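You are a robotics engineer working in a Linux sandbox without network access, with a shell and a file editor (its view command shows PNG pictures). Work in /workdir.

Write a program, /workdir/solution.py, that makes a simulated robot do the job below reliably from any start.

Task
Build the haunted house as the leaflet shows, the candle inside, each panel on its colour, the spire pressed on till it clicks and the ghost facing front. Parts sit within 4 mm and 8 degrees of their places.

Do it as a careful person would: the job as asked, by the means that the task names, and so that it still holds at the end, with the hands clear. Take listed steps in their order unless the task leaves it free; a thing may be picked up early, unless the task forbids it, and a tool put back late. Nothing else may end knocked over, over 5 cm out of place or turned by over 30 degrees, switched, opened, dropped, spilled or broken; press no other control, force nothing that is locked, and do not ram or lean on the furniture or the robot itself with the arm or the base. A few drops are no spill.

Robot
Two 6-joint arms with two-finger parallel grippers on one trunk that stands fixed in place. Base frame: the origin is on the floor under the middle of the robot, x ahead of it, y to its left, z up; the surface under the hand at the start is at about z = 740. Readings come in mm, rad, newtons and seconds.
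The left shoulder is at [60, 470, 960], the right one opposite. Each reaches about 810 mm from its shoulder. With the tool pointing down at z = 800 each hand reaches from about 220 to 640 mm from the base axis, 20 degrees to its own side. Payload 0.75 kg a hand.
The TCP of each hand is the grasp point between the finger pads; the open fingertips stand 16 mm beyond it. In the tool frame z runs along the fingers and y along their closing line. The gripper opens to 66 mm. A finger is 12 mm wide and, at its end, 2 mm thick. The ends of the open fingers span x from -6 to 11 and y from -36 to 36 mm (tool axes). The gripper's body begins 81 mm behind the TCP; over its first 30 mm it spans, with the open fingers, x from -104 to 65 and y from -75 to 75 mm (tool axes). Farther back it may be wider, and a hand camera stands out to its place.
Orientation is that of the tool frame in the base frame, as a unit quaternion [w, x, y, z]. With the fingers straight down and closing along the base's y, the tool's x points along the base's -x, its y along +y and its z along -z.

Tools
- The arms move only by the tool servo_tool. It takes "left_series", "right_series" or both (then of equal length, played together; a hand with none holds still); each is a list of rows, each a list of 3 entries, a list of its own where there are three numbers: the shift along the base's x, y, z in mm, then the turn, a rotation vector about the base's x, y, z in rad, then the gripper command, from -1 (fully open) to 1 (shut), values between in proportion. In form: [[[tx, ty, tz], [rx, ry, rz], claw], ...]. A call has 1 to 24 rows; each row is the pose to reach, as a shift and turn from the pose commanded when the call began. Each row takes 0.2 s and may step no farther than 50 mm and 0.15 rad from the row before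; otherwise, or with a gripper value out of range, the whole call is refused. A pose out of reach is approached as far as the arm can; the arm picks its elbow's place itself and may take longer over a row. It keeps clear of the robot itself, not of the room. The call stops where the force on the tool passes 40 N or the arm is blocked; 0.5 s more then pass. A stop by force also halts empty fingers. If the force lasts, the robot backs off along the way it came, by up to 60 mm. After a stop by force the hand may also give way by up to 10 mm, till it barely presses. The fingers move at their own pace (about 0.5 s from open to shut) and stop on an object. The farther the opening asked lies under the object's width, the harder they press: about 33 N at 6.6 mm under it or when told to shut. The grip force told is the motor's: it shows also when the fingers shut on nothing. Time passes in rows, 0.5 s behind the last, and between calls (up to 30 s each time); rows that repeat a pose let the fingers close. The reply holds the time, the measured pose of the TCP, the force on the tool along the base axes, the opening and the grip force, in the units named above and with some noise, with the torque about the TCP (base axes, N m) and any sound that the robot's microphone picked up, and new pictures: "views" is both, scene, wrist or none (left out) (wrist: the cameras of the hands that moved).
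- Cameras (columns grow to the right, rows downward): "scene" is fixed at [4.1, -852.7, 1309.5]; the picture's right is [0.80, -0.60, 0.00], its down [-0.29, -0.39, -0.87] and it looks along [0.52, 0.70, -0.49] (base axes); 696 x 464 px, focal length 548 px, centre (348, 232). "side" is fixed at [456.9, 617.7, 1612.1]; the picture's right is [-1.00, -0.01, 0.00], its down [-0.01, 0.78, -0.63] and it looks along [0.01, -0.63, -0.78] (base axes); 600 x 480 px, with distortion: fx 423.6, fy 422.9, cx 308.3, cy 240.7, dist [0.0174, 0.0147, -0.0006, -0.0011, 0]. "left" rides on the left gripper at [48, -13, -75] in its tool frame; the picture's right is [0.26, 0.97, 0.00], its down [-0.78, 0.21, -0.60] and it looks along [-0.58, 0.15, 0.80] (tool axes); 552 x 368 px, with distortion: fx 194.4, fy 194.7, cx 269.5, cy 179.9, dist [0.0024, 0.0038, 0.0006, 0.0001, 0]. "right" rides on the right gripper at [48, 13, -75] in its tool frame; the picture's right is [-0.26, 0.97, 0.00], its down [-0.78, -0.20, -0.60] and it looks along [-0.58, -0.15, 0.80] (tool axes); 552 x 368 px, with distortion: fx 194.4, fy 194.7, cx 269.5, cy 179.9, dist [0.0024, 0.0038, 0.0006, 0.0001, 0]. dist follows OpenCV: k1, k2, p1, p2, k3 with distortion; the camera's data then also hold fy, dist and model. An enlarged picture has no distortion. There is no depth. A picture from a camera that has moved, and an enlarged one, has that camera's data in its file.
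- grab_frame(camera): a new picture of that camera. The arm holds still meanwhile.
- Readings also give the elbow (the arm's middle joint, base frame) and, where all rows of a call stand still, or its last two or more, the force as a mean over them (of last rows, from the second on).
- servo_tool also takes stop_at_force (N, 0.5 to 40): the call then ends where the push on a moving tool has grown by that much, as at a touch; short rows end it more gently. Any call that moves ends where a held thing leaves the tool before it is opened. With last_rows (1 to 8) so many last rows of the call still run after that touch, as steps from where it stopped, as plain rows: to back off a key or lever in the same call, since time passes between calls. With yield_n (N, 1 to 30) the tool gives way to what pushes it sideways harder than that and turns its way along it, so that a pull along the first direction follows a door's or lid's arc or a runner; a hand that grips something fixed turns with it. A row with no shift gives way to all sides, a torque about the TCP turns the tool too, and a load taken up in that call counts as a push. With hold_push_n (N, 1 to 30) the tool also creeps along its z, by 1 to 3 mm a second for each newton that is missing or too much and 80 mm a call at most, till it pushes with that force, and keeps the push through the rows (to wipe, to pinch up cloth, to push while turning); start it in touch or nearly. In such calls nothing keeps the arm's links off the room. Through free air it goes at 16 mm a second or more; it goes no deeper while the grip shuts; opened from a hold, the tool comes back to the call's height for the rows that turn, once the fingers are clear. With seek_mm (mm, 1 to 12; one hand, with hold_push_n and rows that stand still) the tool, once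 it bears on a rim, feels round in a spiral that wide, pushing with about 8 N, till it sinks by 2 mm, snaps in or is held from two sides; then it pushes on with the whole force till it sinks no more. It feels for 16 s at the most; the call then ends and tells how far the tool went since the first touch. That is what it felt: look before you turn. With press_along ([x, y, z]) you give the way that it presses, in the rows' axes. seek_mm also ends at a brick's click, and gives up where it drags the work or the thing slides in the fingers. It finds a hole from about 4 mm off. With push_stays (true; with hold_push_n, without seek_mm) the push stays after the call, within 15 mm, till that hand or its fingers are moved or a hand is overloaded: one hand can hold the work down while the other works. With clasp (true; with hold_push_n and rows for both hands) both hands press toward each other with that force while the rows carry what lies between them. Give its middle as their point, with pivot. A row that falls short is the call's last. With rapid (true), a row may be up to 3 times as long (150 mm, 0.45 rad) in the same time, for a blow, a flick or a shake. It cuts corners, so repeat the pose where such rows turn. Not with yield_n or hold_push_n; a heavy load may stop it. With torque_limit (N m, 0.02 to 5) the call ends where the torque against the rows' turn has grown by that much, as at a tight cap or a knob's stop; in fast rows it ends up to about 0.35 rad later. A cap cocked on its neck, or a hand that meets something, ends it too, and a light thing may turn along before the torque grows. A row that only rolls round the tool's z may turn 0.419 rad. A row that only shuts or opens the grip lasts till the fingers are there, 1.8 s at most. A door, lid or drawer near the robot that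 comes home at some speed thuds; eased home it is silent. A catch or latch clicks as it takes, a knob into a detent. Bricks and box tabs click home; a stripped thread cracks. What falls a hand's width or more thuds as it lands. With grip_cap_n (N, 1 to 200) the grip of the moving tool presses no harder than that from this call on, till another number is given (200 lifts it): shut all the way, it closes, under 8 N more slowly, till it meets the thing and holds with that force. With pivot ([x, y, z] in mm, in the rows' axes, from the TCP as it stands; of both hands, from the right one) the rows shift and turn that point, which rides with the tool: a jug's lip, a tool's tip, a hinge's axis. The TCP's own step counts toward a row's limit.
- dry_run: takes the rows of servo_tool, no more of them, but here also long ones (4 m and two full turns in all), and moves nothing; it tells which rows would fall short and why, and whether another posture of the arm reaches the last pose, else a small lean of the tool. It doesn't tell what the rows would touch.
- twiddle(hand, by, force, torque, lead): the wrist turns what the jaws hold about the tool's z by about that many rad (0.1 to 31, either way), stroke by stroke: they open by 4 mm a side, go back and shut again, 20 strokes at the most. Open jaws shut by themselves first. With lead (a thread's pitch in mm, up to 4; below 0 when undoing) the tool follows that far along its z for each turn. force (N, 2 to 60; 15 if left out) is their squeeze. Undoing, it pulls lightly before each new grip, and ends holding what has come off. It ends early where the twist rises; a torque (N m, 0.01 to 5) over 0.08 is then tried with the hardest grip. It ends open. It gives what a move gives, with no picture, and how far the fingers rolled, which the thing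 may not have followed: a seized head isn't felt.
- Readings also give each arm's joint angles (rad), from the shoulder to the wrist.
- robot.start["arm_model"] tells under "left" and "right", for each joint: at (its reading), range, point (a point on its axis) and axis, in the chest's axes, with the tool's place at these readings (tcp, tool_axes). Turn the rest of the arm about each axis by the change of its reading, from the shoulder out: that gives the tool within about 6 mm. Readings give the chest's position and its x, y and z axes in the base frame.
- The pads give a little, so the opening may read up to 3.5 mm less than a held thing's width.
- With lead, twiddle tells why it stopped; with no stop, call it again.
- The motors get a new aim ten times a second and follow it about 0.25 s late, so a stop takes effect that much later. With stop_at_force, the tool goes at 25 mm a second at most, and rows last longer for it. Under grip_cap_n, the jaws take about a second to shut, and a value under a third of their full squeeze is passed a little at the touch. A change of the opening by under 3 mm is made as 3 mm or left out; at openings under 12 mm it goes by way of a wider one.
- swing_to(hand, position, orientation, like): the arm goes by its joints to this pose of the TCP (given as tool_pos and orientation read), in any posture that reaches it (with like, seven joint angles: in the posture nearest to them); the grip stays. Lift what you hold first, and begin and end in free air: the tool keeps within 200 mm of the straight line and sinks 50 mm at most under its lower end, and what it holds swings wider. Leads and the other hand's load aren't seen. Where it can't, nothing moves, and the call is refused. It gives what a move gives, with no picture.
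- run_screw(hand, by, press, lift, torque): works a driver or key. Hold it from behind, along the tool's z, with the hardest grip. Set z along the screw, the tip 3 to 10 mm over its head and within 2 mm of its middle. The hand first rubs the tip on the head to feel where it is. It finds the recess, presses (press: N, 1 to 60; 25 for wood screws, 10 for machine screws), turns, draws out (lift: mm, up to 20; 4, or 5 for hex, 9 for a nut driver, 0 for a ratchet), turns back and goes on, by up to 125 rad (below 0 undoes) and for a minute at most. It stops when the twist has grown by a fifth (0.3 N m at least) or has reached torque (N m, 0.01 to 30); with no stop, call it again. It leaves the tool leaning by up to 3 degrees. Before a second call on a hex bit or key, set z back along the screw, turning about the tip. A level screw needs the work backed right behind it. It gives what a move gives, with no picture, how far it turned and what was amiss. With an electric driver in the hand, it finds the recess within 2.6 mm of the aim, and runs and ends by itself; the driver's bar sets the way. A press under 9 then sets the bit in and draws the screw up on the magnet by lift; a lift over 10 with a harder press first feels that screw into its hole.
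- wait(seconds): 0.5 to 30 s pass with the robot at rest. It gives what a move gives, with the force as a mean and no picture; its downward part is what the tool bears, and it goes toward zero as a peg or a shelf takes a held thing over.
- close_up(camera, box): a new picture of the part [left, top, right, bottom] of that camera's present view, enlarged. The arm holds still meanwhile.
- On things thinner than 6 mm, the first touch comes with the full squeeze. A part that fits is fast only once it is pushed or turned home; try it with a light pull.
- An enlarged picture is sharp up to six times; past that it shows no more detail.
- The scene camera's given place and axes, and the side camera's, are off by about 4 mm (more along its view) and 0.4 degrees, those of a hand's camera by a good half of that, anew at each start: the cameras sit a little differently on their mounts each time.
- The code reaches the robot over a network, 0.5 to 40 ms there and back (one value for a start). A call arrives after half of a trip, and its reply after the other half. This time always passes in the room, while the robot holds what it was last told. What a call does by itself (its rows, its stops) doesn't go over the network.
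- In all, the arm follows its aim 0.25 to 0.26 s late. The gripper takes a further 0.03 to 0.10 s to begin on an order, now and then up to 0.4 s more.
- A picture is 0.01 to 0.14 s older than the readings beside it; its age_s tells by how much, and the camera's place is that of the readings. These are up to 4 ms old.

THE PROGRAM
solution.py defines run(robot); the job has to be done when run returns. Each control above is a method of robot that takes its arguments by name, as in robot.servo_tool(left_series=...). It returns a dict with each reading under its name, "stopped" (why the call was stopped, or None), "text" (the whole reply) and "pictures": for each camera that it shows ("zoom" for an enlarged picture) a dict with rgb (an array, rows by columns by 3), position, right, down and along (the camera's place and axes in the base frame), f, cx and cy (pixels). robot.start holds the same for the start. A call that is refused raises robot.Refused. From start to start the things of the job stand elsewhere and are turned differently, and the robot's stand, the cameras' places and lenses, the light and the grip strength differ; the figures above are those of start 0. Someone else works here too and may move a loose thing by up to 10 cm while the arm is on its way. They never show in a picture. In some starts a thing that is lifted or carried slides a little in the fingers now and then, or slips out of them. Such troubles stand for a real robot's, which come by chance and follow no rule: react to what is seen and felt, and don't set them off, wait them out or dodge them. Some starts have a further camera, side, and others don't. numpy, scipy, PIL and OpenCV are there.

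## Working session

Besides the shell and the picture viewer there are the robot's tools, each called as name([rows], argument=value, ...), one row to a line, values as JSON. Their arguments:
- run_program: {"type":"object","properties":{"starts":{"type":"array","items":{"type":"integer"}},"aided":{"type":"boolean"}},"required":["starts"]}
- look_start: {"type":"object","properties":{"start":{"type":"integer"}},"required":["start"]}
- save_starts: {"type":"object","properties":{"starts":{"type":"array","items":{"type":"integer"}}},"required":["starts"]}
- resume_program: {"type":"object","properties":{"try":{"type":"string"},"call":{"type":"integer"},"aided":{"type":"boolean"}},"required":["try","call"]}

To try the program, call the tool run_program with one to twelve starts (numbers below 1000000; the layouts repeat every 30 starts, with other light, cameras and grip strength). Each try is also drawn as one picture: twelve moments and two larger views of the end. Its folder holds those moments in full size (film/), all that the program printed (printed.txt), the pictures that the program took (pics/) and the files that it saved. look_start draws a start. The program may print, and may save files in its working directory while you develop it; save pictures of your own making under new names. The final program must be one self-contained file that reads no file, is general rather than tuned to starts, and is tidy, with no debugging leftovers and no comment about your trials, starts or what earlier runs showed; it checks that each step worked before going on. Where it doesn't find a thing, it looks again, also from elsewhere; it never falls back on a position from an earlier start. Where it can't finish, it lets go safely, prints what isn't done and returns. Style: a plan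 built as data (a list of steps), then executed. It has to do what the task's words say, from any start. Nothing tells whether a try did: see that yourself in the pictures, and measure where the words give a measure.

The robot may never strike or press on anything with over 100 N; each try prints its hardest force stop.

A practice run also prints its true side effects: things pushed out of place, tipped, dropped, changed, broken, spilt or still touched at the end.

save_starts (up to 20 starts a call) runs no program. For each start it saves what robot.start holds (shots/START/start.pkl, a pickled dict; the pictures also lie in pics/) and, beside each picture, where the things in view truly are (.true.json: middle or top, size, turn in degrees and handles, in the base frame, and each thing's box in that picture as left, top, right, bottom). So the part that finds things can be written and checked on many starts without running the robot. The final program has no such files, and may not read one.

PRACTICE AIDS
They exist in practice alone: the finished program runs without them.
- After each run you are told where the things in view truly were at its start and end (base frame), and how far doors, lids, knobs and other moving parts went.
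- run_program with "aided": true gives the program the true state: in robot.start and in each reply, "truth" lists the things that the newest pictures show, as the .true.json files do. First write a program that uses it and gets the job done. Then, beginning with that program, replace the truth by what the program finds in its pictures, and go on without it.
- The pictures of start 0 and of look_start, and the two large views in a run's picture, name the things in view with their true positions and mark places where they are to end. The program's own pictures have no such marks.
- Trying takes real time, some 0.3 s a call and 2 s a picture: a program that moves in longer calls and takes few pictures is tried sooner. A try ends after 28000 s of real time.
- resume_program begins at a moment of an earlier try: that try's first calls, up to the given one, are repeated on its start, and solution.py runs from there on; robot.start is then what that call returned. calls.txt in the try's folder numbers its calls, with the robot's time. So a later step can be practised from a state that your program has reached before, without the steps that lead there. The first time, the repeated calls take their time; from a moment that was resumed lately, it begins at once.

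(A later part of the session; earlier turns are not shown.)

```bash
cd /workdir && cat src/d_see.py src/e_scene.py
```

```text
# ---------------------------------------------------------------- seeing

def camera_pose(picture):
    u, _, v = np.linalg.svd(np.c_[picture['right'], picture['down'], picture['along']])
    return pose(picture['position'], u @ v)


def sample(image, pixels):
    shape = pixels.shape[:-1]
    flat = pixels.reshape(-1, 2).astype(np.float32)
    flat = np.pad(flat, ((0, -len(flat) % 1024), (0, 0))).reshape(-1, 1024, 2)
    values = cv2.remap(image, flat, None, cv2.INTER_LINEAR, borderMode=cv2.BORDER_REPLICATE)
    return values.reshape(flat.shape[0] * 1024, -1)[:int(np.prod(shape))].reshape(*shape, -1)


def thinned(chosen, most):
    """The numbers of the chosen ones; evenly spread where they are too many."""
    numbers = np.flatnonzero(chosen)
    return numbers[np.linspace(0, len(numbers) - 1, min(most, len(numbers))).astype(int)]


def cast(eye, rays, scenery):
    """For each ray the distance to what it meets first, that solid, its owner and its colour."""
    depth = np.where(rays[:, 2] < -0.05, (TABLE_Z - eye[2]) / np.minimum(rays[:, 2], -0.05), 1e4)
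    solids, owners = np.zeros(len(rays), np.int64), np.zeros(len(rays), np.int64)
    colours = np.tile(log_colour(TABLE), (len(rays), 1))
    for owner, T, model in scenery:
        origin, local = (eye - T[:3, 3]) @ T[:3, :3], rays @ T[:3, :3]
        for solid in model.solids if aimed_at(model, origin, local).any() else ():
            near = np.flatnonzero(aimed_at(solid, origin, local))
            if len(near):
                reach, normals = solid.hit(origin, local[near])
                first = reach < depth[near]
                at = near[first]
                depth[at], solids[at], owners[at] = reach[first], id(solid), id(owner)
                colours[at] = np.nan if solid.colour is None else solid.colour + shade(normals[first] @ T[2, :3])[:, None]
    return depth, solids, owners, colours


def aimed_at(body, origin, rays):
    """Which rays pass through the ball round a solid or a model."""
    to_middle = body.middle - origin
    tangent = to_middle @ to_middle - body.radius ** 2
    return rays @ to_middle > (np.sqrt(tangent) if tangent > 0 else -np.inf)


def shade(normal_z):
    return np.log(0.72 + 0.28 * normal_z)


class Picture:
    """An enlarged picture of a hand camera; it holds while that arm stays where it is."""

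    def __init__(self, arm, data):
        self.arm, self.rgb = arm, data['rgb']
        self.f, self.centre = data['f'], np.array([data['cx'], data['cy']]) - 0.5
        self.size = np.array(self.rgb.shape[1::-1])
        self.plain = self.rgb.astype(np.float32)
        self.log = np.log(cv2.GaussianBlur(self.plain, (0, 0), 0.6) + BLACK_LEVEL)
        arm.refine(camera_pose(data) @ inverse(arm.mount), 1e-4)

    @property
    def pose(self):
        return self.arm.pose @ self.arm.eye

    def pixels(self, seen):
        """Where points, given in the camera's frame, lie in the picture."""
        return self.centre + self.f * seen[..., :2] / np.maximum(seen[..., 2:], 1.0)

    def holds(self, pixels, margin=2):
        return ((pixels > margin) & (pixels < self.size - 1 - margin)).all(-1)

    def rays(self, pixels):
        return unit(np.c_[(pixels - self.centre) / self.f, np.ones(len(pixels))])

    def outline(self, parts, T, scenery, spacing=4.0, most=700):
        """Points on the edges that should show of these parts, which are posed in the frame T."""
        view = inverse(self.pose) @ T
        ends, ids = [], []
        for local, model in parts:
            eye = inverse(view @ local)[:3, 3]
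            for solid in model.solids:
                if solid.sharp:
                    facing = np.einsum('ijk,ik->ij', solid.normals, unit(eye - solid.ends[:, 0]))
                    rim = (facing[:, 0] > 0) != (facing[:, 1] > 0)
                    crease = (facing.min(1) > 0.05) & (np.abs(np.diff(solid.normals @ (T @ local)[2, :3])[:, 0]) > 0.8)
                    ends.append(apply(local, solid.ends[rim | crease]))
                    ids += [id(solid)] * len(ends[-1])
        ends, ids = np.concatenate(ends), np.array(ids)
        drawn = np.clip(self.pixels(apply(view, ends)), -self.size, 2 * self.size)
        lengths = np.linalg.norm(drawn[:, 1] - drawn[:, 0], axis=1)
        marks = np.arange(spacing / 2, lengths.sum(), spacing)
        which = np.searchsorted(lengths.cumsum(), marks)
        share = ((lengths.cumsum()[which] - marks) / lengths[which])[:, None]
        edges = Edges(ends[which, 0] * share + ends[which, 1] * (1 - share), unit(ends[which, 1] - ends[which, 0]), ids[which])
        pixels, _, seen = edges.drawn(self, view)
        edges = edges.only(thinned(self.holds(pixels, 4) & (seen[:, 2] > 15), 2 * most))
        if not len(edges):
            return edges
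        pixels, normals, seen = edges.drawn(self, view)
        probes = (pixels + np.array([-0.3, 0.3, -2.0, 2.0])[:, None, None] * normals).reshape(-1, 2)
        scenery = scenery + [(parts, T @ local, model) for local, model in parts]
        met = cast(self.pose[:3, 3], self.rays(probes) @ self.pose[:3, :3].T, scenery)
        depth, solids, owners, colours = (a.reshape(4, len(pixels), *a.shape[1:]) for a in met)
        reach = np.linalg.norm(seen, axis=1)
        in_view = (solids[:2] == edges.solids).any(0) & (depth[:2].min(0) > reach - 3 - reach / self.f * 6)
        in_view &= (depth[2:] > reach - 3 - reach / self.f * 25).all(0) | (owners[2:] == id(parts)).all(0)
        edges.steps = colours[3] - colours[2]
        with np.errstate(invalid='ignore'):
            steady = np.abs(edges.steps - (colours[1] - colours[0])).max(1) < 0.45
            plain = (np.linalg.norm(edges.steps, axis=1) > 0.12) | (edges.steps.std(1) > 0.02)
            return edges.only(thinned(in_view & steady & plain, most))

    def strength(self, edges, before, after):
        """How well the colour steps from before to after agree with those that the edges should show."""
        expected = edges.steps[:, None]
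        step = after - before
        light, expected_light = step.mean(-1), expected.mean(-1)
        tint = expected - expected_light[..., None]
        tint_size = np.linalg.norm(tint, axis=-1)
        by_tint = (step * tint).sum(-1) / np.maximum(tint_size, 0.08)
        sure = np.clip(np.abs(expected_light) / 0.35 - 0.6, 0, 1)
        by_light = sure * light * np.sign(expected_light) + (1 - sure) * 0.4 * np.abs(light)
        return (2 * by_tint + by_light) / (2 * tint_size + np.abs(expected_light) + 0.15)

    def responses(self, edges, view, reach, stride):
        """The edges' strength at steps along their normals."""
        pixels, normals, _ = edges.drawn(self, view)
        count = int(np.ceil(reach / stride))
        half = max(1, int(round(1.0 / stride)))
        steps = np.arange(-count - half, count + half + 1) * stride
        spots = pixels[:, None] + steps[None, :, None] * normals[:, None]
        along = normals[:, None, ::-1] * [1, -1]
        profile = sum(sample(self.log, spots + k * along) for k in (-1.3, 0, 1.3)) / 3
        response = self.strength(edges, profile[:, :-2 * half], profile[:, 2 * half:])
        return steps[half:-half], response * self.holds(spots[:, half:-half], 1)

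    def crossing(self, edges, view, near):
        """Where, close to these offsets along the normals, the colour is halfway between both sides."""
        pixels, normals, _ = edges.drawn(self, view)
        steps = np.arange(-4, 5) * 0.5
        spots = pixels[:, None] + (near[:, None] + steps)[..., None] * normals[:, None]
        along = normals[:, None, ::-1] * [1, -1]
        profile = sum(sample(self.plain, spots + k * along) for k in (-1.3, 0, 1.3)) / 3
        change = profile[:, -1] - profile[:, 0]
        slope = np.maximum((np.diff(profile, axis=1) * change[:, None]).sum(-1), 0) ** 2 + 1e-9
        return near + (slope * (steps[1:] - 0.25)).sum(1) / slope.sum(1)

    def fit(self, parts, T, cover, scenery):
        """Fits the parts as one body, from pose T with this covariance in that frame."""
        camera = inverse(self.pose)
        edges = self.outline(parts, T, scenery)
        if len(edges) < 12:
            return Fit(T)
        J = edges.gradient(self, camera @ T)
        doubt = np.sqrt(np.einsum('ij,jk,ik->i', J, cover, J))
        reach = float(np.clip(3 * np.percentile(doubt, 80), 4, 90))
        x, prior = self.vote(edges, camera @ T, cover, reach), np.linalg.inv(cover + 1e-10 * np.eye(6))
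        for turn, width in enumerate([min(max(reach / 4, 3), 10), min(max(reach / 8, 2.5), 5), 2.5, 2, 2]):
            if turn in (0, 3) and np.abs(J @ x).max() > 1.5:
                edges = self.outline(parts, T @ from_twist(x), scenery)
                if len(edges) < 12:
                    return Fit(T)
            view = camera @ T @ from_twist(x)
            J = edges.gradient(self, view)
            steps, response = self.responses(edges, view, width + 1, 0.5)
            peaks = (response[:, 1:-1] >= response[:, :-2]) & (response[:, 1:-1] > response[:, 2:])
            rating = np.minimum(response[:, 1:-1], 0.7) * peaks * np.exp(-0.5 * (steps[1:-1] / width) ** 2)
            best = rating.argmax(1)
            power = (response[:, 1:-1] * peaks)[np.arange(len(edges)), best]
            offsets, sure = self.crossing(edges, view, steps[best + 1]), np.clip(power / 0.15 - 0.6, 0, 1)
            step = np.zeros(6)
            for _ in range(4):
                miss = offsets - J @ step
                weights = sure / (1 + (miss / (0.45 * width)) ** 2) ** 2
                information = (J.T * weights) @ J / EDGE_NOISE ** 2
                step = np.linalg.solve(information + prior, (J.T * weights) @ offsets / EDGE_NOISE ** 2 - prior @ x)
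            x = to_twist(from_twist(x) @ from_twist(step))
        good = (sure > 0.4) & (np.abs(miss) < 1.3)
        measured = x + np.linalg.lstsq(information, prior @ x, rcond=1e-9)[0]
        contrast = np.minimum((edges.steps ** 2).sum(1), 0.3) * (edges.steps.std(1) > 1e-6)
        share = np.average(good, weights=contrast + 0.01)
        return Fit(T @ from_twist(x), measured, information, share, int(good.sum()), float(x @ prior @ x), edges, good)

    def vote(self, edges, view, cover, reach):
        """The twist, among those that the covariance allows, that lays most edges on the picture's."""
        J = edges.gradient(self, view)
        few = thinned(np.ones(len(edges)), 220)
        stride = max(1.0, reach / 30)
        steps, response = self.responses(edges.only(few), view, reach * 1.3, stride)
        response = np.clip(response, -0.15, 0.45).astype(np.float32)
        values, vectors = np.linalg.eigh(cover)
        root = vectors * np.sqrt(np.maximum(values, 0))
        lever = J[few] @ root
        random = np.random.default_rng(1)
        guesses = np.zeros((1, 6))
        for blur, size in ((reach / 8, 1.2), (reach / 14, 0.45), (reach / 28, 0.2), (0, 0.07)):
            table = cv2.dilate(response, np.ones((1, 2 * int(blur / stride) + 1), np.uint8))
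            trials = np.r_[guesses, np.repeat(guesses, 2400 // len(guesses), 0) + size * random.normal(size=(2400, 6))]
            at = np.rint((trials @ lever.T - steps[0]) / stride).astype(int).clip(0, len(steps) - 1)
            scores = table[np.arange(len(few)), at].mean(1) - 0.002 * (trials ** 2).sum(1)
            guesses = trials[np.argsort(-scores)[:24]]
        return root @ guesses[0]


EDGE_NOISE = 1.5


@dataclass
class Edges:
    points: np.ndarray
    directions: np.ndarray
    solids: np.ndarray
    steps: np.ndarray = None    # the change of colour across each one

    def __len__(self):
        return len(self.points)

    def only(self, which):
        return Edges(*(None if a is None else a[which] for a in vars(self).values()))

    def drawn(self, picture, view):
        """Their pixels, their normals in the picture and their places in the camera's frame."""
        seen = apply(view, self.points)
        pixels = picture.pixels(seen)
        along = unit(picture.pixels(seen + 0.1 * self.directions @ view[:3, :3].T) - pixels)
        return pixels, along[:, ::-1] * [-1, 1], seen

    def gradient(self, picture, view):
        """How a twist of the thing moves each edge along its normal, in pixels."""
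        _, normals, seen = self.drawn(picture, view)
        g = picture.f / seen[:, 2:] * np.c_[normals, -(normals * seen[:, :2]).sum(1) / seen[:, 2]] @ view[:3, :3]
        return np.c_[g, np.cross(self.points, g)]


@dataclass
class Fit:
    pose: np.ndarray
    twist: np.ndarray = None
    information: np.ndarray = None
    share: float = 0.0
    count: int = 0
    surprise: float = 0.0
    edges: Edges = None
    good: np.ndarray = None

    @property
    def sound(self):
        return self.share >= 0.55 and self.count >= 20


# ---------------------------------------------------------------- the scene

class Space:
    """Obstacles: some posed models, a floor, the robot's trunk and the leaflet leaning back behind the things."""

    def __init__(self, posed, floor=TABLE_Z, back=np.inf):
        self.points = np.concatenate([np.zeros((0, 3))] + [apply(T, model.cloud) for T, model in posed]).T
        self.broad = [(inverse(T), solid) for T, model in posed for solid in model.solids if solid.radius > 60]
        self.floor, self.back = floor, back

    def leeway(self, poses, model):
        """How far a model in these poses keeps from the floor, the trunk and the leaflet."""
        x, z = (poses[..., k, :3] @ model.corners.T + poses[..., k, 3:] for k in (0, 2))
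        return np.minimum(np.minimum(z - self.floor, self.back - x + 0.52 * (z - TABLE_Z)),
                          np.inf if model is FOREARM else x - TRUNK_X).min(-1)

    def clearance(self, body, enough=15.0):
        """How far these posed models keep from the obstacles; at most enough."""
        least = enough
        for T, model in body:
            corners = apply(T, model.corners)
            low, high = corners.min(0), corners.max(0)
            least = min(least, self.leeway(T, model))
            near = ((self.points > low[:, None] - least) & (self.points < high[:, None] + least)).all(0)
            if near.any():
                near = T[:3, :3].T @ (self.points[:, near] - T[:3, 3:])
                for solid in model.solids:
                    close = (np.abs(near - solid.middle[:, None]) < solid.half[:, None] + least).all(0)
                    if close.any():
                        least = min(least, solid.distance(near[:, close].T).min())
                for view, solid in self.broad:
                    least = min(least, solid.distance(apply(view, corners)).min())
            if least < 0:
                break
        return least


TRUNK_X = 110.0
TABLE_X, TABLE_Y = (185, 740), (-680, 680)
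FIT_NOISE = spread(0.15, 0.15, 0.06, 0.06)
IN_RACK = spread(0.7, 0.4, 1.5, 2)


class Scene:
    """The arms and the things, and looking at them."""

    def __init__(self, robot):
        self.robot, self.belief = robot, Belief()
        self.arms = [Arm(robot, self.belief, side) for side in ('left', 'right')]
        self.things = {name: Thing(self.belief, name, model) for name, model in kit().items()}
        self.floor, self.front, self.back = TABLE_Z + 145, TABLE_X[0], np.inf
        for rack, parts in RACKED.items():
            for name, place in parts.items():
                self.things[name].put(self.things[rack], pose(place), IN_RACK)

    def other(self, arm):
        return self.arms[arm is self.arms[0]]

    def present(self, but=()):
        return [thing for thing in self.things.values() if thing.found and thing not in but]

    def family(self, thing):
        """The thing and all that rides on it."""
        children = [child for child in self.things.values() if child.placed and child.holder is thing]
        return [thing] + [member for child in children for member in self.family(child)]

    def parts(self, thing):
        """The models of a thing's family, posed in its frame."""
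        frame = inverse(thing.pose)
        return [(frame @ member.pose, member.model) for member in self.family(thing)]

    def space(self, but=(), more=()):
        """The obstacles that stand still."""
        standing = [(thing.pose, thing.model) for thing in self.present(but) if thing.holder not in self.arms]
        return Space(standing + list(more), self.floor, self.back)

    def scenery(self, viewer, but=()):
        other = self.other(viewer)
        return ([(thing, thing.pose, thing.model) for thing in self.present(but)] + [(other, *limb) for limb in other.body(other.q)]
                + [(viewer, viewer.pose, fingers_model(round(viewer.opening)))])

    def picture(self, arm, points=None):
        """A picture of this hand's camera, enlarged on these points up to some three pixels a millimetre."""
        lens = arm.lens
        size = np.array(lens['rgb'].shape[1::-1])
        low, high = np.zeros(2), size
        if points is not None:
            seen = apply(inverse(arm.pose @ arm.eye), points)
            pixels = np.clip([lens['cx'], lens['cy']] + lens['f'] * seen[:, :2] / np.maximum(seen[:, 2:], 5), 0, size)
            least = max(1 / 6, lens['f'] / max(seen[:, 2].mean(), 5) / 3)
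            extent = size * min(max(((np.ptp(pixels, axis=0) + 16) / size).max(), least), 1)
            low = np.clip((pixels.min(0) + pixels.max(0) - extent) / 2, 0, size - extent)
            high = low + extent
        box = [int(round(v)) for v in (*low, *high)]
        return Picture(arm, self.robot.close_up(camera=arm.side, box=box)['pictures']['zoom'])

    def relation(self, picture, thing):
        """How the filter's errors move the thing against the camera, in its own frame."""
        return adjoint(inverse(thing.pose)) @ (thing.jacobian() - picture.arm.jacobian(of_camera=True))

    def fit(self, picture, thing, laden=False):
        """Fits a thing, alone or with all that rides on it, within what is believed."""
        H, count = self.relation(picture, thing), None if laden else 1
        cover = H @ self.belief.cover @ H.T + np.diag(4 * FIT_NOISE ** 2)
        return picture.fit(self.parts(thing)[:count], thing.pose, cover, self.scenery(picture.arm, self.family(thing)[:count]))

    def take(self, picture, thing, fit):
        """Takes a fit into the filter. A model's size is a little off, which tells most along the view."""
        points = fit.edges.points[fit.good]
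        middle, size = points.mean(0), max(4 * points.std(0).max(), 10)
        ray = middle - (inverse(thing.pose) @ picture.pose)[:3, 3]
        noise = np.diag(FIT_NOISE ** 2 + np.r_[0, 0, 0, [(0.4 / size) ** 2] * 3])
        noise[:3, :3] += np.outer(ray, ray) * (0.3 / size) ** 2
        shift = adjoint(pose(middle))
        self.belief.correct(self.relation(picture, thing), fit.twist, fit.information, shift @ noise @ shift.T)

    def measure(self, picture, thing):
        """Fits a thing in a picture and, if it fits where it is believed to be, takes the result in."""
        fit = self.fit(picture, thing)
        if fit.sound and fit.surprise < 30:
            self.take(picture, thing, fit)
            return True
        return False
```

```bash
cd /workdir && cat src/f_move.py src/g_find.py
```

```text
# ---------------------------------------------------------------- getting about

LEVERS = np.array([560.0, 560.0, 460.0, 330.0, 330.0, 330.0])


def joint_line(start, goal, step):
    count = int(norm((goal - start) * LEVERS) / step) + 1
    return list(np.linspace(start, goal, count + 1)[1:])


@functools.lru_cache(None)
def views():
    """Ways to look at a point: each line of sight, and the tool's axes for a dozen ways to hold the camera on it."""
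    angles = np.array(list(itertools.product(range(0, 360, 15), (10, 22, 35, 48, 62, 76)))) * DEG
    sights = np.array([tool_axes(heading, np.pi / 2 - slope) for heading, slope in angles])
    holds = np.array([rot_z(roll) @ rot_y(pitch) @ rot_x(aside)
                      for roll in (-0.7, 0, 0.7) for pitch, aside in ((0.08, 0), (0.26, 0), (0.17, -0.45), (0.17, 0.45))])
    return sights[:, :, 2], sights[:, None] @ holds


class Mover:
    """Takes the arms through free air, and finds places to look from."""

    def __init__(self, scene):
        self.scene = scene
        self.random = np.random.default_rng(2)

    def laden(self, arm, q):
        """The arm's posed models, with what it holds."""
        body = arm.body(q)
        return body + [(body[0][0] @ arm.held.local, arm.held.model)] if arm.held else body

    def space_for(self, arm, more=()):
        other = self.scene.other(arm)
        return self.scene.space(more=self.laden(other, other.q) + list(more))

    def way(self, arm, goal, margin=22.0):
        """Readings that lead to the goal without touching anything, or None."""
        space, ends = self.space_for(arm), (arm.q, goal)
        room = [space.clearance(self.laden(arm, q), margin) for q in ends]
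        if room[1] < 1:
            return None

        @functools.lru_cache(None)
        def free(a, b):
            for q in joint_line(np.array(a), np.array(b), 20)[::-1]:
                needed = min([margin] + [r - 1 + 0.2 * max(norm((q - end) * LEVERS) - 20, 0) for r, end in zip(room, ends)])
                if space.clearance(self.laden(arm, q), needed) < needed:
                    return False
            return True

        def lifted(q, height):
            return q + np.array([0, -1, 0.35, 0, 0.4 * np.cos(q[3]), 0]) * height

        routes = [[lifted(arm.q, a), lifted(goal, b)] for a, b in itertools.product((0, 0.12, 0.25, 0.45), repeat=2)]
        for scatter in np.linspace(0.08, 0.35, 60):
            routes.append([lifted(q, self.random.uniform(0, 2 * scatter)) + scatter * self.random.normal(size=6) for q in ends])
        routes = [[arm.q, *(arm.chain.within(q) for q in route), goal] for route in routes]
        for route in sorted(routes, key=lambda route: np.linalg.norm(np.diff(route, axis=0) * LEVERS, axis=1).sum()):
            legs = [(a, b) for a, b in zip(route, route[1:]) if norm(b - a) > 1e-4]
            if all(free(tuple(a), tuple(b)) for a, b in legs):
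                return [q for a, b in legs for q in joint_line(a, b, 42)]
        return None

    def travel(self, arm, goal, alone=False):
        """Goes to these readings; the other arm makes way if it has to and may."""
        for _ in range(3):
            path = self.way(arm, goal)
            if path is None and not alone:
                self.park(self.scene.other(arm))
                path = self.way(arm, goal)
            if path is None:
                raise Trouble(f'the {arm.side} arm finds no free way')
            if not path or arm.follow(path):
                if not arm.in_step:
                    arm.get_in_step()
                return
        raise Trouble(f'the {arm.side} arm was stopped on its way')

    def park(self, arm):
        home = pose((330, arm.flank * 430, 1080), tool_axes(0, 0.15))
        self.travel(arm, arm.posture(home), alone=True)

    def make_way(self, arm, postures):
        """Parks the other arm if it is near this arm's coming postures."""
        other = self.scene.other(arm)
        space = Space(self.laden(other, other.q))
        if any(space.clearance(arm.body(q), 60) < 60 for q in postures):
            self.park(other)

    def vantage(self, arm, points, distance, slope=40, bias=None, unlike=(), obstacles=(), through=()):
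        """Readings from which the hand's camera sees these points well, or None.

        It prefers to look down by the slope (degrees), along lines with a low bias, from postures unlike the given
        ones. It keeps clear of further obstacles, and the things named in through do not count as hiding the points.
        """
        sights, axes = views()
        reaches = distance * np.array([0.7, 1.0, 1.35, 1.8])
        eyes = points.mean(0) - sights[:, None] * reaches[:, None]
        poses = np.tile(np.eye(4), (*eyes.shape[:2], axes.shape[1], 1, 1))
        poses[..., :3, :3] = axes[:, None]
        poses[..., :3, 3] = eyes[:, :, None] - (axes @ arm.eye[:3, 3])[:, None]
        q = arm.chain.angles(poses)
        cost = 0.6 * arm.strain(poses) + 1.5 * np.abs(np.log(reaches / distance))[:, None]
        cost += ((np.arcsin(-sights[:, 2]) / DEG - slope) / 30)[:, None, None] ** 2
        cost += np.linalg.norm((q - arm.q) * LEVERS, axis=-1) / 2500
        if bias:
            cost += bias(sights)[:, None, None]
        for posture in unlike:
            cost += 3 * np.exp(-((q - posture) ** 2 @ [6, 6, 3, 1, 1.5, 1]))
        space = self.space_for(arm, obstacles)
        open_ = np.isfinite(cost)
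        cost[open_] += np.where(space.leeway(poses[open_], hand_model(round(arm.opening))) > 35, 0, np.inf)
        cameras = poses[open_] @ arm.eye
        seen = (points - cameras[:, None, :3, 3]) @ cameras[:, :3, :3]
        u, v = (seen[..., :2] / np.maximum(seen[..., 2:], 1)).transpose(2, 0, 1)
        cost[open_] += 4 * ((np.abs(u) > 1.3) | (v < -0.85) | (v > -0.2)).mean(1)
        scenery = [entry for entry in self.scene.scenery(arm, through) if entry[0] is not arm]
        scenery += [(None, T, model) for T, model in obstacles]
        traced = set()
        for _ in range(400):
            best = np.unravel_index(cost.argmin(), cost.shape)
            if not np.isfinite(cost[best]):
                return None
            if best[:2] in traced:
                posture = arm.posture(poses[best])
                if space.clearance(self.laden(arm, posture), 35) >= 35:
                    return posture
                cost[best] = np.inf
            else:
                traced.add(best[:2])
                rays = points - eyes[best[:2]]
                cost[best[:2]] += 6 * (cast(eyes[best[:2]], unit(rays), scenery)[0] < np.linalg.norm(rays, axis=1) - 4).mean()
        return None

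    def watch(self, arm, points, distance, **wishes):
        """Goes to a vantage; False if there is none to be reached."""
        posture = self.vantage(arm, points, distance, **wishes)
        if posture is None or self.way(arm, posture) is None:
            return False
        self.travel(arm, posture, alone=True)
        return True


# ---------------------------------------------------------------- finding

def light_and_tint(colours):
    light = colours.mean(-1)
    return light, colours - light[..., None]


class Template:
    """How some parts, taken as one body, look from all round: spots on them with their colours, and a halo."""

    INNER, HALO = 90, 36
    WAYS = np.array([tool_axes(2.39996 * k, np.arccos(1 - (k + 0.5) / 60)) for k in range(120)])

    def __init__(self, parts):
        self.parts, self.model = parts, parts[0][1]
        corners = np.concatenate([apply(T, model.corners) for T, model in parts])
        self.middle = (corners.min(0) + corners.max(0)) / 2
        self.radius = np.linalg.norm(corners - self.middle, axis=1).max()
        solids = [solid for _, model in parts for solid in model.solids]
        self.colours, numbers = np.unique([solid.colour for solid in solids], axis=0, return_inverse=True)
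        self.numbers = dict(zip(map(id, solids), numbers.ravel()))

    @functools.lru_cache(None)
    def seen_along(self, way):
        axes, random = self.WAYS[way], np.random.default_rng(0)
        rim = 6 + 0.1 * self.radius
        ticks, pitch = np.linspace(-1, 1, 48, retstep=True)
        plane = np.stack(np.meshgrid(ticks, ticks), -1).reshape(-1, 2) @ axes[:, :2].T * (self.radius + 1.5 * rim)
        eye, aloft = -500 * axes[:, 2], pose(5000 * UP - self.middle)
        rays = unit(plane - eye)
        depth, solids, _, _ = cast(eye + 5000 * UP, rays, [(None, aloft @ T, model) for T, model in self.parts])
        hits = np.flatnonzero(solids)
        numbers = np.array([self.numbers[solid] for solid in solids[hits]])
        chosen = np.resize(np.argsort(random.exponential(size=len(hits)) * np.sqrt(np.bincount(numbers)[numbers])), self.INNER)
        away = cv2.distanceTransform((solids == 0).reshape(48, 48).astype(np.uint8), cv2.DIST_L2, 3).ravel()
        halo = np.argsort(np.abs(away * pitch * (self.radius + 1.5 * rim) - rim) + 3 * random.random(len(away)))[:self.HALO]
        return self.middle + np.r_[eye + (rays * depth[:, None])[hits[chosen]], plane[halo]], numbers[chosen]

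    def spots(self, views):
        """For each view of the body its spots, then its halo, and the numbers of the spots' colours."""
        sights = np.einsum('ni,nij->nj', views[:, :3, :3] @ self.middle + views[:, :3, 3], views[:, :3, :3])
        ways, which = np.unique((sights @ self.WAYS[:, :, 2].T).argmax(1), return_inverse=True)
        return [np.array(column)[which] for column in zip(*map(self.seen_along, ways))]


class Palette:
    """A picture's colours, balanced on the table, for searching things in it."""

    def __init__(self, picture, camera, scenery):
        self.picture, self.camera, self.maps = picture, camera, {}
        width, height = picture.size
        grid = np.stack(np.meshgrid(np.arange(1.5, width + 2, 4), np.arange(1.5, height + 2, 4)), -1)
        rays = picture.rays(grid.reshape(-1, 2)) @ camera[:3, :3].T
        depth, solids, _, _ = cast(camera[:3, 3], rays, scenery)
        spots = camera[:3, 3] + rays * depth[:, None]
        self.depth = cv2.erode(np.where(solids, depth, 1e4).reshape(grid.shape[:2]), np.ones((2, 2)))
        colours = cv2.GaussianBlur(picture.log, (0, 0), 0.8) - log_colour(TABLE).astype(np.float32)
        bare = (solids == 0) & (spots[:, 0] > 260) & (spots[:, 0] < 640) & (np.abs(spots[:, 1]) < 560)
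        light, tint = light_and_tint(sample(cv2.blur(colours, (3, 3)), grid).reshape(-1, 3)[thinned(bare, 900)])
        if len(light) > 100:
            likely = (light > np.percentile(light, 85) - 0.35) * np.exp(-(tint ** 2).sum(1) / 0.15 ** 2)
            kin = (np.linalg.norm(tint[:, None] - tint, axis=-1) < 0.02) * likely
            table = kin[kin.sum(1).argmax()] > 0
            picture.arm.balance = np.median(light[table]) + np.median(tint[table], axis=0)
        light, self.tint = light_and_tint(colours - picture.arm.balance.astype(np.float32))
        off_tint = (self.tint ** 2).sum(-1)
        table = np.exp(-0.5 * (off_tint / 0.025 ** 2 + (light / 0.3) ** 2))
        self.light = light - cv2.GaussianBlur(light * table, (0, 0), 22) / (cv2.GaussianBlur(table, (0, 0), 22) + 0.005)
        self.no_table = 1 - np.exp(-0.5 * (off_tint / 0.04 ** 2 + (self.light / np.where(self.light > 0, 0.11, 0.4)) ** 2))

    def likeness(self, colour):
        """For each pixel, from 0 to 1, how well it shows this colour."""
        if tuple(colour) not in self.maps:
            light, tint = light_and_tint(colour - log_colour(TABLE))
            off_tint = ((self.tint - tint) ** 2).sum(-1) / (0.045 + 0.25 * norm(tint)) ** 2
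            off_light = ((self.light - light) / np.where(self.light > light, 0.3, 0.55)) ** 2
            self.maps[tuple(colour)] = (np.exp(-0.5 * (off_tint + off_light)) * self.no_table).astype(np.float32)
        return self.maps[tuple(colour)]

    def lookup(self, seen):
        """The rows and columns of points in the camera's frame, and how far behind them the known things lie."""
        pixels = np.rint(self.picture.pixels(seen.astype(np.float32)))
        inside = self.picture.holds(pixels, 0)
        columns, rows = np.moveaxis((pixels * inside[..., None]).astype(int), -1, 0)
        return rows, columns, inside * self.depth[rows // 4, columns // 4] - np.linalg.norm(seen, axis=-1)

    def scores(self, template, poses):
        """How well the template's colours show at each pose, and end at its outline."""
        views = inverse(self.camera) @ poses
        points, numbers = template.spots(views)
        rows, columns, behind = self.lookup(points @ views[:, :3, :3].transpose(0, 2, 1) + views[:, None, :3, 3])
        maps, n = np.array([self.likeness(colour) for colour in template.colours]), template.INNER
        inner = ((behind[:, :n] > -8) * (maps[numbers, rows[:, :n], columns[:, :n]] - 0.15)).mean(1)
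        halo = behind[:, n:] > 3000
        outer = ((halo * np.maximum(maps.max(0), 0.6 * self.no_table)[rows[:, n:], columns[:, n:]]).sum(1) + 1) / (halo.sum(1) + 2)
        return inner - outer * min(1.0, 45 / template.radius)

    def sightings(self, template, level=TABLE_Z, near=None, most=3):
        """The likeliest poses of a thing that rests at this level, anywhere or near a point, with their scores."""
        model = template.model
        step, random = max(5.0, model.radius / 9), np.random.default_rng(3)
        places = np.stack(np.meshgrid(np.arange(*TABLE_X, step), np.arange(*TABLE_Y, step), [level]), -1).reshape(-1, 3)
        if near is not None:
            places = places[np.linalg.norm(places[:, :2] - near[:2], axis=1) < 170]
        likeness = cv2.GaussianBlur(np.max([self.likeness(colour) for colour in template.colours], axis=0), (0, 0), 3)
        trials = []
        for lean, rest in zip(model.leans, model.rests):
            rows, columns, behind = self.lookup(apply(inverse(self.camera), places + apply(rest, model.middle)))
            chosen = places[thinned((behind > -8) * likeness[rows, columns] > 0.12, 1500)]
            turns = 1 if lean else model.turns
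            for yaw in np.arange(0, 360 / turns, 18) if turns else [0]:
                trials.append(flat_poses(chosen, np.full(len(chosen), yaw * DEG)) @ rest)
        trials = np.concatenate(trials)
        if not len(trials):
            return []
        scores = np.concatenate([self.scores(template, trials[k:k + 2000]) for k in range(0, len(trials), 2000)])
        found = []
        while len(found) < 2 * most and scores.max() > -0.15:
            T = trials[scores.argmax()]
            apart = np.linalg.norm(trials[:, :3, 3] - T[:3, 3], axis=1) / model.radius
            scores[apart + np.linalg.norm(trials[:, :3, :3] - T[:3, :3], axis=(1, 2)) / 2 < 0.9] = -1
            for size in (0.7, 0.4, 0.2, 0.1):
                noise = random.normal(size=(80, 3)) * size * (np.arange(80) > 0)[:, None]
                middle = apply(T, model.middle)
                nearby = flat_poses(middle + noise * [step, step, 0], noise[:, 2] * 15 * DEG) @ pose(-middle) @ T
                rated = self.scores(template, nearby)
                T = nearby[rated.argmax()]
            found.append((rated.max(), T))
        return sorted(found, key=lambda entry: -entry[0])[:most]


def patch(middle, length, width):
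    return np.array([(middle[0] + i * length, middle[1] + j * width, BOARD_Z) for i in (-1, 0, 1) for j in (-1, 0, 1)])


def landmarks(thing, T=None):
    """Some points of a thing, for judging how well it shows."""
    model = thing.model
    points = model.cloud[thinned(model.cloud[:, 2] >= min(0, model.high[2]) - 0.5, 24)]
    return apply(thing.pose if T is None else T, points)


class Finder:
    """Calibrates the arms on the base, and finds things and finds them again."""

    OVERVIEWS = [(400, 370), (560, 360), (380, 130), (580, 140), (470, 520), (320, 400)]

    def __init__(self, scene, mover):
        self.scene, self.mover = scene, mover
        self.overviews, self.postures = [], {arm: [] for arm in scene.arms}

    def survey(self):
        scene = self.scene
        for arm in scene.arms:
            arm.get_in_step()
        for arm in scene.arms:
            self.mover.park(scene.other(arm))
            self.calibrate(arm)
            for x, y in self.OVERVIEWS[:3]:
                self.overview(arm, (x, y * arm.flank))
        for thing in scene.things.values():
            if not thing.found and thing.holder is None:
                self.search(thing)
        corners = np.concatenate([apply(thing.pose, thing.model.corners) for thing in scene.present()])
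        scene.floor, scene.front, scene.back = TABLE_Z, corners[:, 0].min(), corners[:, 0].max() + 10
        self.overviews = []

    def calibrate(self, arm):
        """Looks at the base from six unlike postures, which tells how the joints truly stand."""
        base, seen = self.scene.things['base'], 0
        for distance, slope in [(480, 60), (330, 45), (330, 65), (380, 35), (300, 50), (330, 50)] * 2:
            points = landmarks(base) if base.found else patch((460, 0), 150, 150)
            if seen < 6 and self.look_from_elsewhere(arm, points, distance, slope=slope, through=[base]):
                picture = self.scene.picture(arm, points + 0.3 * (points - points.mean(0)) if seen else None)
                seen += base.found and self.scene.measure(picture, base) or self.identify(picture, base)
        if seen < 4:
            raise Trouble(f'the {arm.side} camera does not find the base')

    def look_from_elsewhere(self, arm, points, distance, **wishes):
        there = self.mover.watch(arm, points, distance, unlike=self.postures[arm][-8:], **wishes)
        self.postures[arm].append(arm.q)
        return there

    def overview(self, arm, middle):
        if self.look_from_elsewhere(arm, patch(middle, 150, 220), 470, slope=60, through=self.scene.present()):
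            picture = self.scene.picture(arm, patch(middle, 190, 270))
            hands = [entry for entry in self.scene.scenery(arm) if entry[0] in self.scene.arms]
            self.overviews.append((picture, picture.pose, hands))

    def viewer(self, point):
        """The empty hand that is best placed to look at a point."""
        return max(self.scene.arms, key=lambda arm: arm.flank * point[1] - 1000 * bool(arm.held))

    def sightings(self, palette, thing, near=None, most=3):
        """Where a thing may be by its colours: its scores, holders and poses."""
        scene, family = self.scene, self.scene.family(thing)
        template, space = Template(scene.parts(thing)), Space([(t.pose, t.model) for t in scene.present(family)], 0)
        found = [(score, None, T) for score, T in palette.sightings(template, near=near, most=most + 2)
                 if space.clearance([(T, thing.model)], 0) > -7]
        rack = scene.things['post rack']
        if thing.name == 'ghost' and rack.found:
            T = rack.pose @ pose(SPARE_HOLE)
            found.append((palette.scores(template, T[None])[0] + 0.4, rack, T))
        return sorted((entry for entry in found if entry[0] > -0.05), key=lambda entry: -entry[0])[:most]

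    def identify(self, picture, thing, near=None):
        """Finds a thing in a picture by its colours and then by its outline; True if it is there."""
        scene = self.scene
        palette = Palette(picture, picture.pose, scene.scenery(picture.arm, scene.family(thing)))
        before, fits = (thing.holder, thing.local, thing.placed), []
        for score, holder, T in self.sightings(palette, thing, near):
            local = T if holder is None else inverse(holder.pose) @ T
            thing.put(holder, local, spread(6, 0.5, 1, 7))
            fit = scene.fit(picture, thing, laden=True)
            if fit.sound and fit.share > 0.6 and fit.surprise < 30:
                fits.append((fit.share + 0.5 * score, holder, local, fit))
        if not fits:
            thing.put(*before[:2], spread(2, 0.5, 1, 2))
            thing.placed = before[2]
            return False
        _, holder, local, fit = max(fits, key=lambda entry: entry[0])
        thing.put(holder, local, IN_RACK * 2 if holder else spread(60, 0.3, 0.2 + 2 * (local[2, 2] < 0.99), 30))
        scene.take(picture, thing, fit)
        self.measure(picture, thing)
        return True

    def search(self, thing, near=None):
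        """Follows up the likeliest sightings in the overviews with a close look, and takes more of them when they run out."""
        scene, tried, hints, read = self.scene, [], [], 0
        thing.placed = False
        flanks = (1, -1) if near is None or near[1] > 0 else (-1, 1)
        places = [(x, y * flank) for x, y in self.OVERVIEWS[3:] + self.OVERVIEWS[:3] for flank in flanks]
        places = places if near is None else [near] * 3 + sorted(places, key=lambda place: norm(near[:2] - place))[:6]
        while True:
            for picture, camera, hands in self.overviews[read:]:
                known = [(other, other.pose, other.model) for other in scene.present()]
                hints += self.sightings(Palette(picture, camera, hands + known), thing)
            read = len(self.overviews)
            hints = [hint for hint in hints if sum(norm(hint[2][:3, 3] - spot) < 45 for spot in tried) < 1 + (hint[0] > 0.3)]
            if hints and len(tried) < 4 + read:
                T = max(hints, key=lambda hint: hint[0])[2]
                tried.append(T[:3, 3])
                arm, points = self.viewer(T[:3, 3]), landmarks(thing, T)
                if self.look_from_elsewhere(arm, points, 200 + thing.model.radius, slope=45):
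                    around = apply(T, thing.model.middle) + np.r_[np.eye(3), -np.eye(3)] * (thing.model.radius + 40)
                    if self.identify(scene.picture(arm, around), thing, T[:3, 3]):
                        return True
            elif places:
                place = places.pop(0)
                self.overview(self.viewer(place), place)
            else:
                return False

    def measure(self, picture, thing):
        """Measures a thing, and looks for the ghost's face while that is not known."""
        if not self.scene.measure(picture, thing):
            return False
        if thing.name == 'ghost' and not thing.model.turns:
            self.find_face(picture, thing)
        return True

    def find_face(self, picture, ghost):
        """Tries the ghost's turns for one at which dark eyes and mouth show with white above and below."""
        yaws = np.arange(0, 360, 3) * DEG
        poses = ghost.pose @ flat_poses(np.zeros((len(yaws), 3)), yaws)
        spots = np.array([[apply(T, FACE + height * UP) for height in (0, -5, 5)] for T in poses])
        rays = spots - picture.pose[:3, 3]
        depth = cast(picture.pose[:3, 3], unit(rays).reshape(-1, 3), self.scene.scenery(picture.arm, [ghost]))[0]
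        pixels = picture.pixels(apply(inverse(picture.pose), spots))
        shown = ((depth.reshape(rays.shape[:-1]) > np.linalg.norm(rays, axis=-1)) & picture.holds(pixels)).all(1)
        shown &= np.einsum('nij,kj,nki->nk', poses[:, :3, :3], unit(FACE * [1, 1, 0]), unit(rays[:, 0])) < -0.35
        light = sample(cv2.GaussianBlur(picture.log, (0, 0), 1.2), pixels).mean(-1)
        dark = np.clip(light[:, 1:].min(1) - light[:, 0], 0, 1.5)
        best = (shown * (dark - 0.35)).sum(1).argmax()
        if (dark[best][shown[best]] > 0.45).sum() >= max(2, shown[best].sum()):
            ghost.model = ghost_model(True)
            ghost.put(ghost.holder, ghost.local @ flat_pose(0, 0, 0, yaws[best]), spread(1, 0.5, 1, 1))
            self.scene.belief.loosen(ghost.span, np.diag(spread(0, 0, 0, 4) ** 2))
            self.scene.measure(picture, ghost)
```

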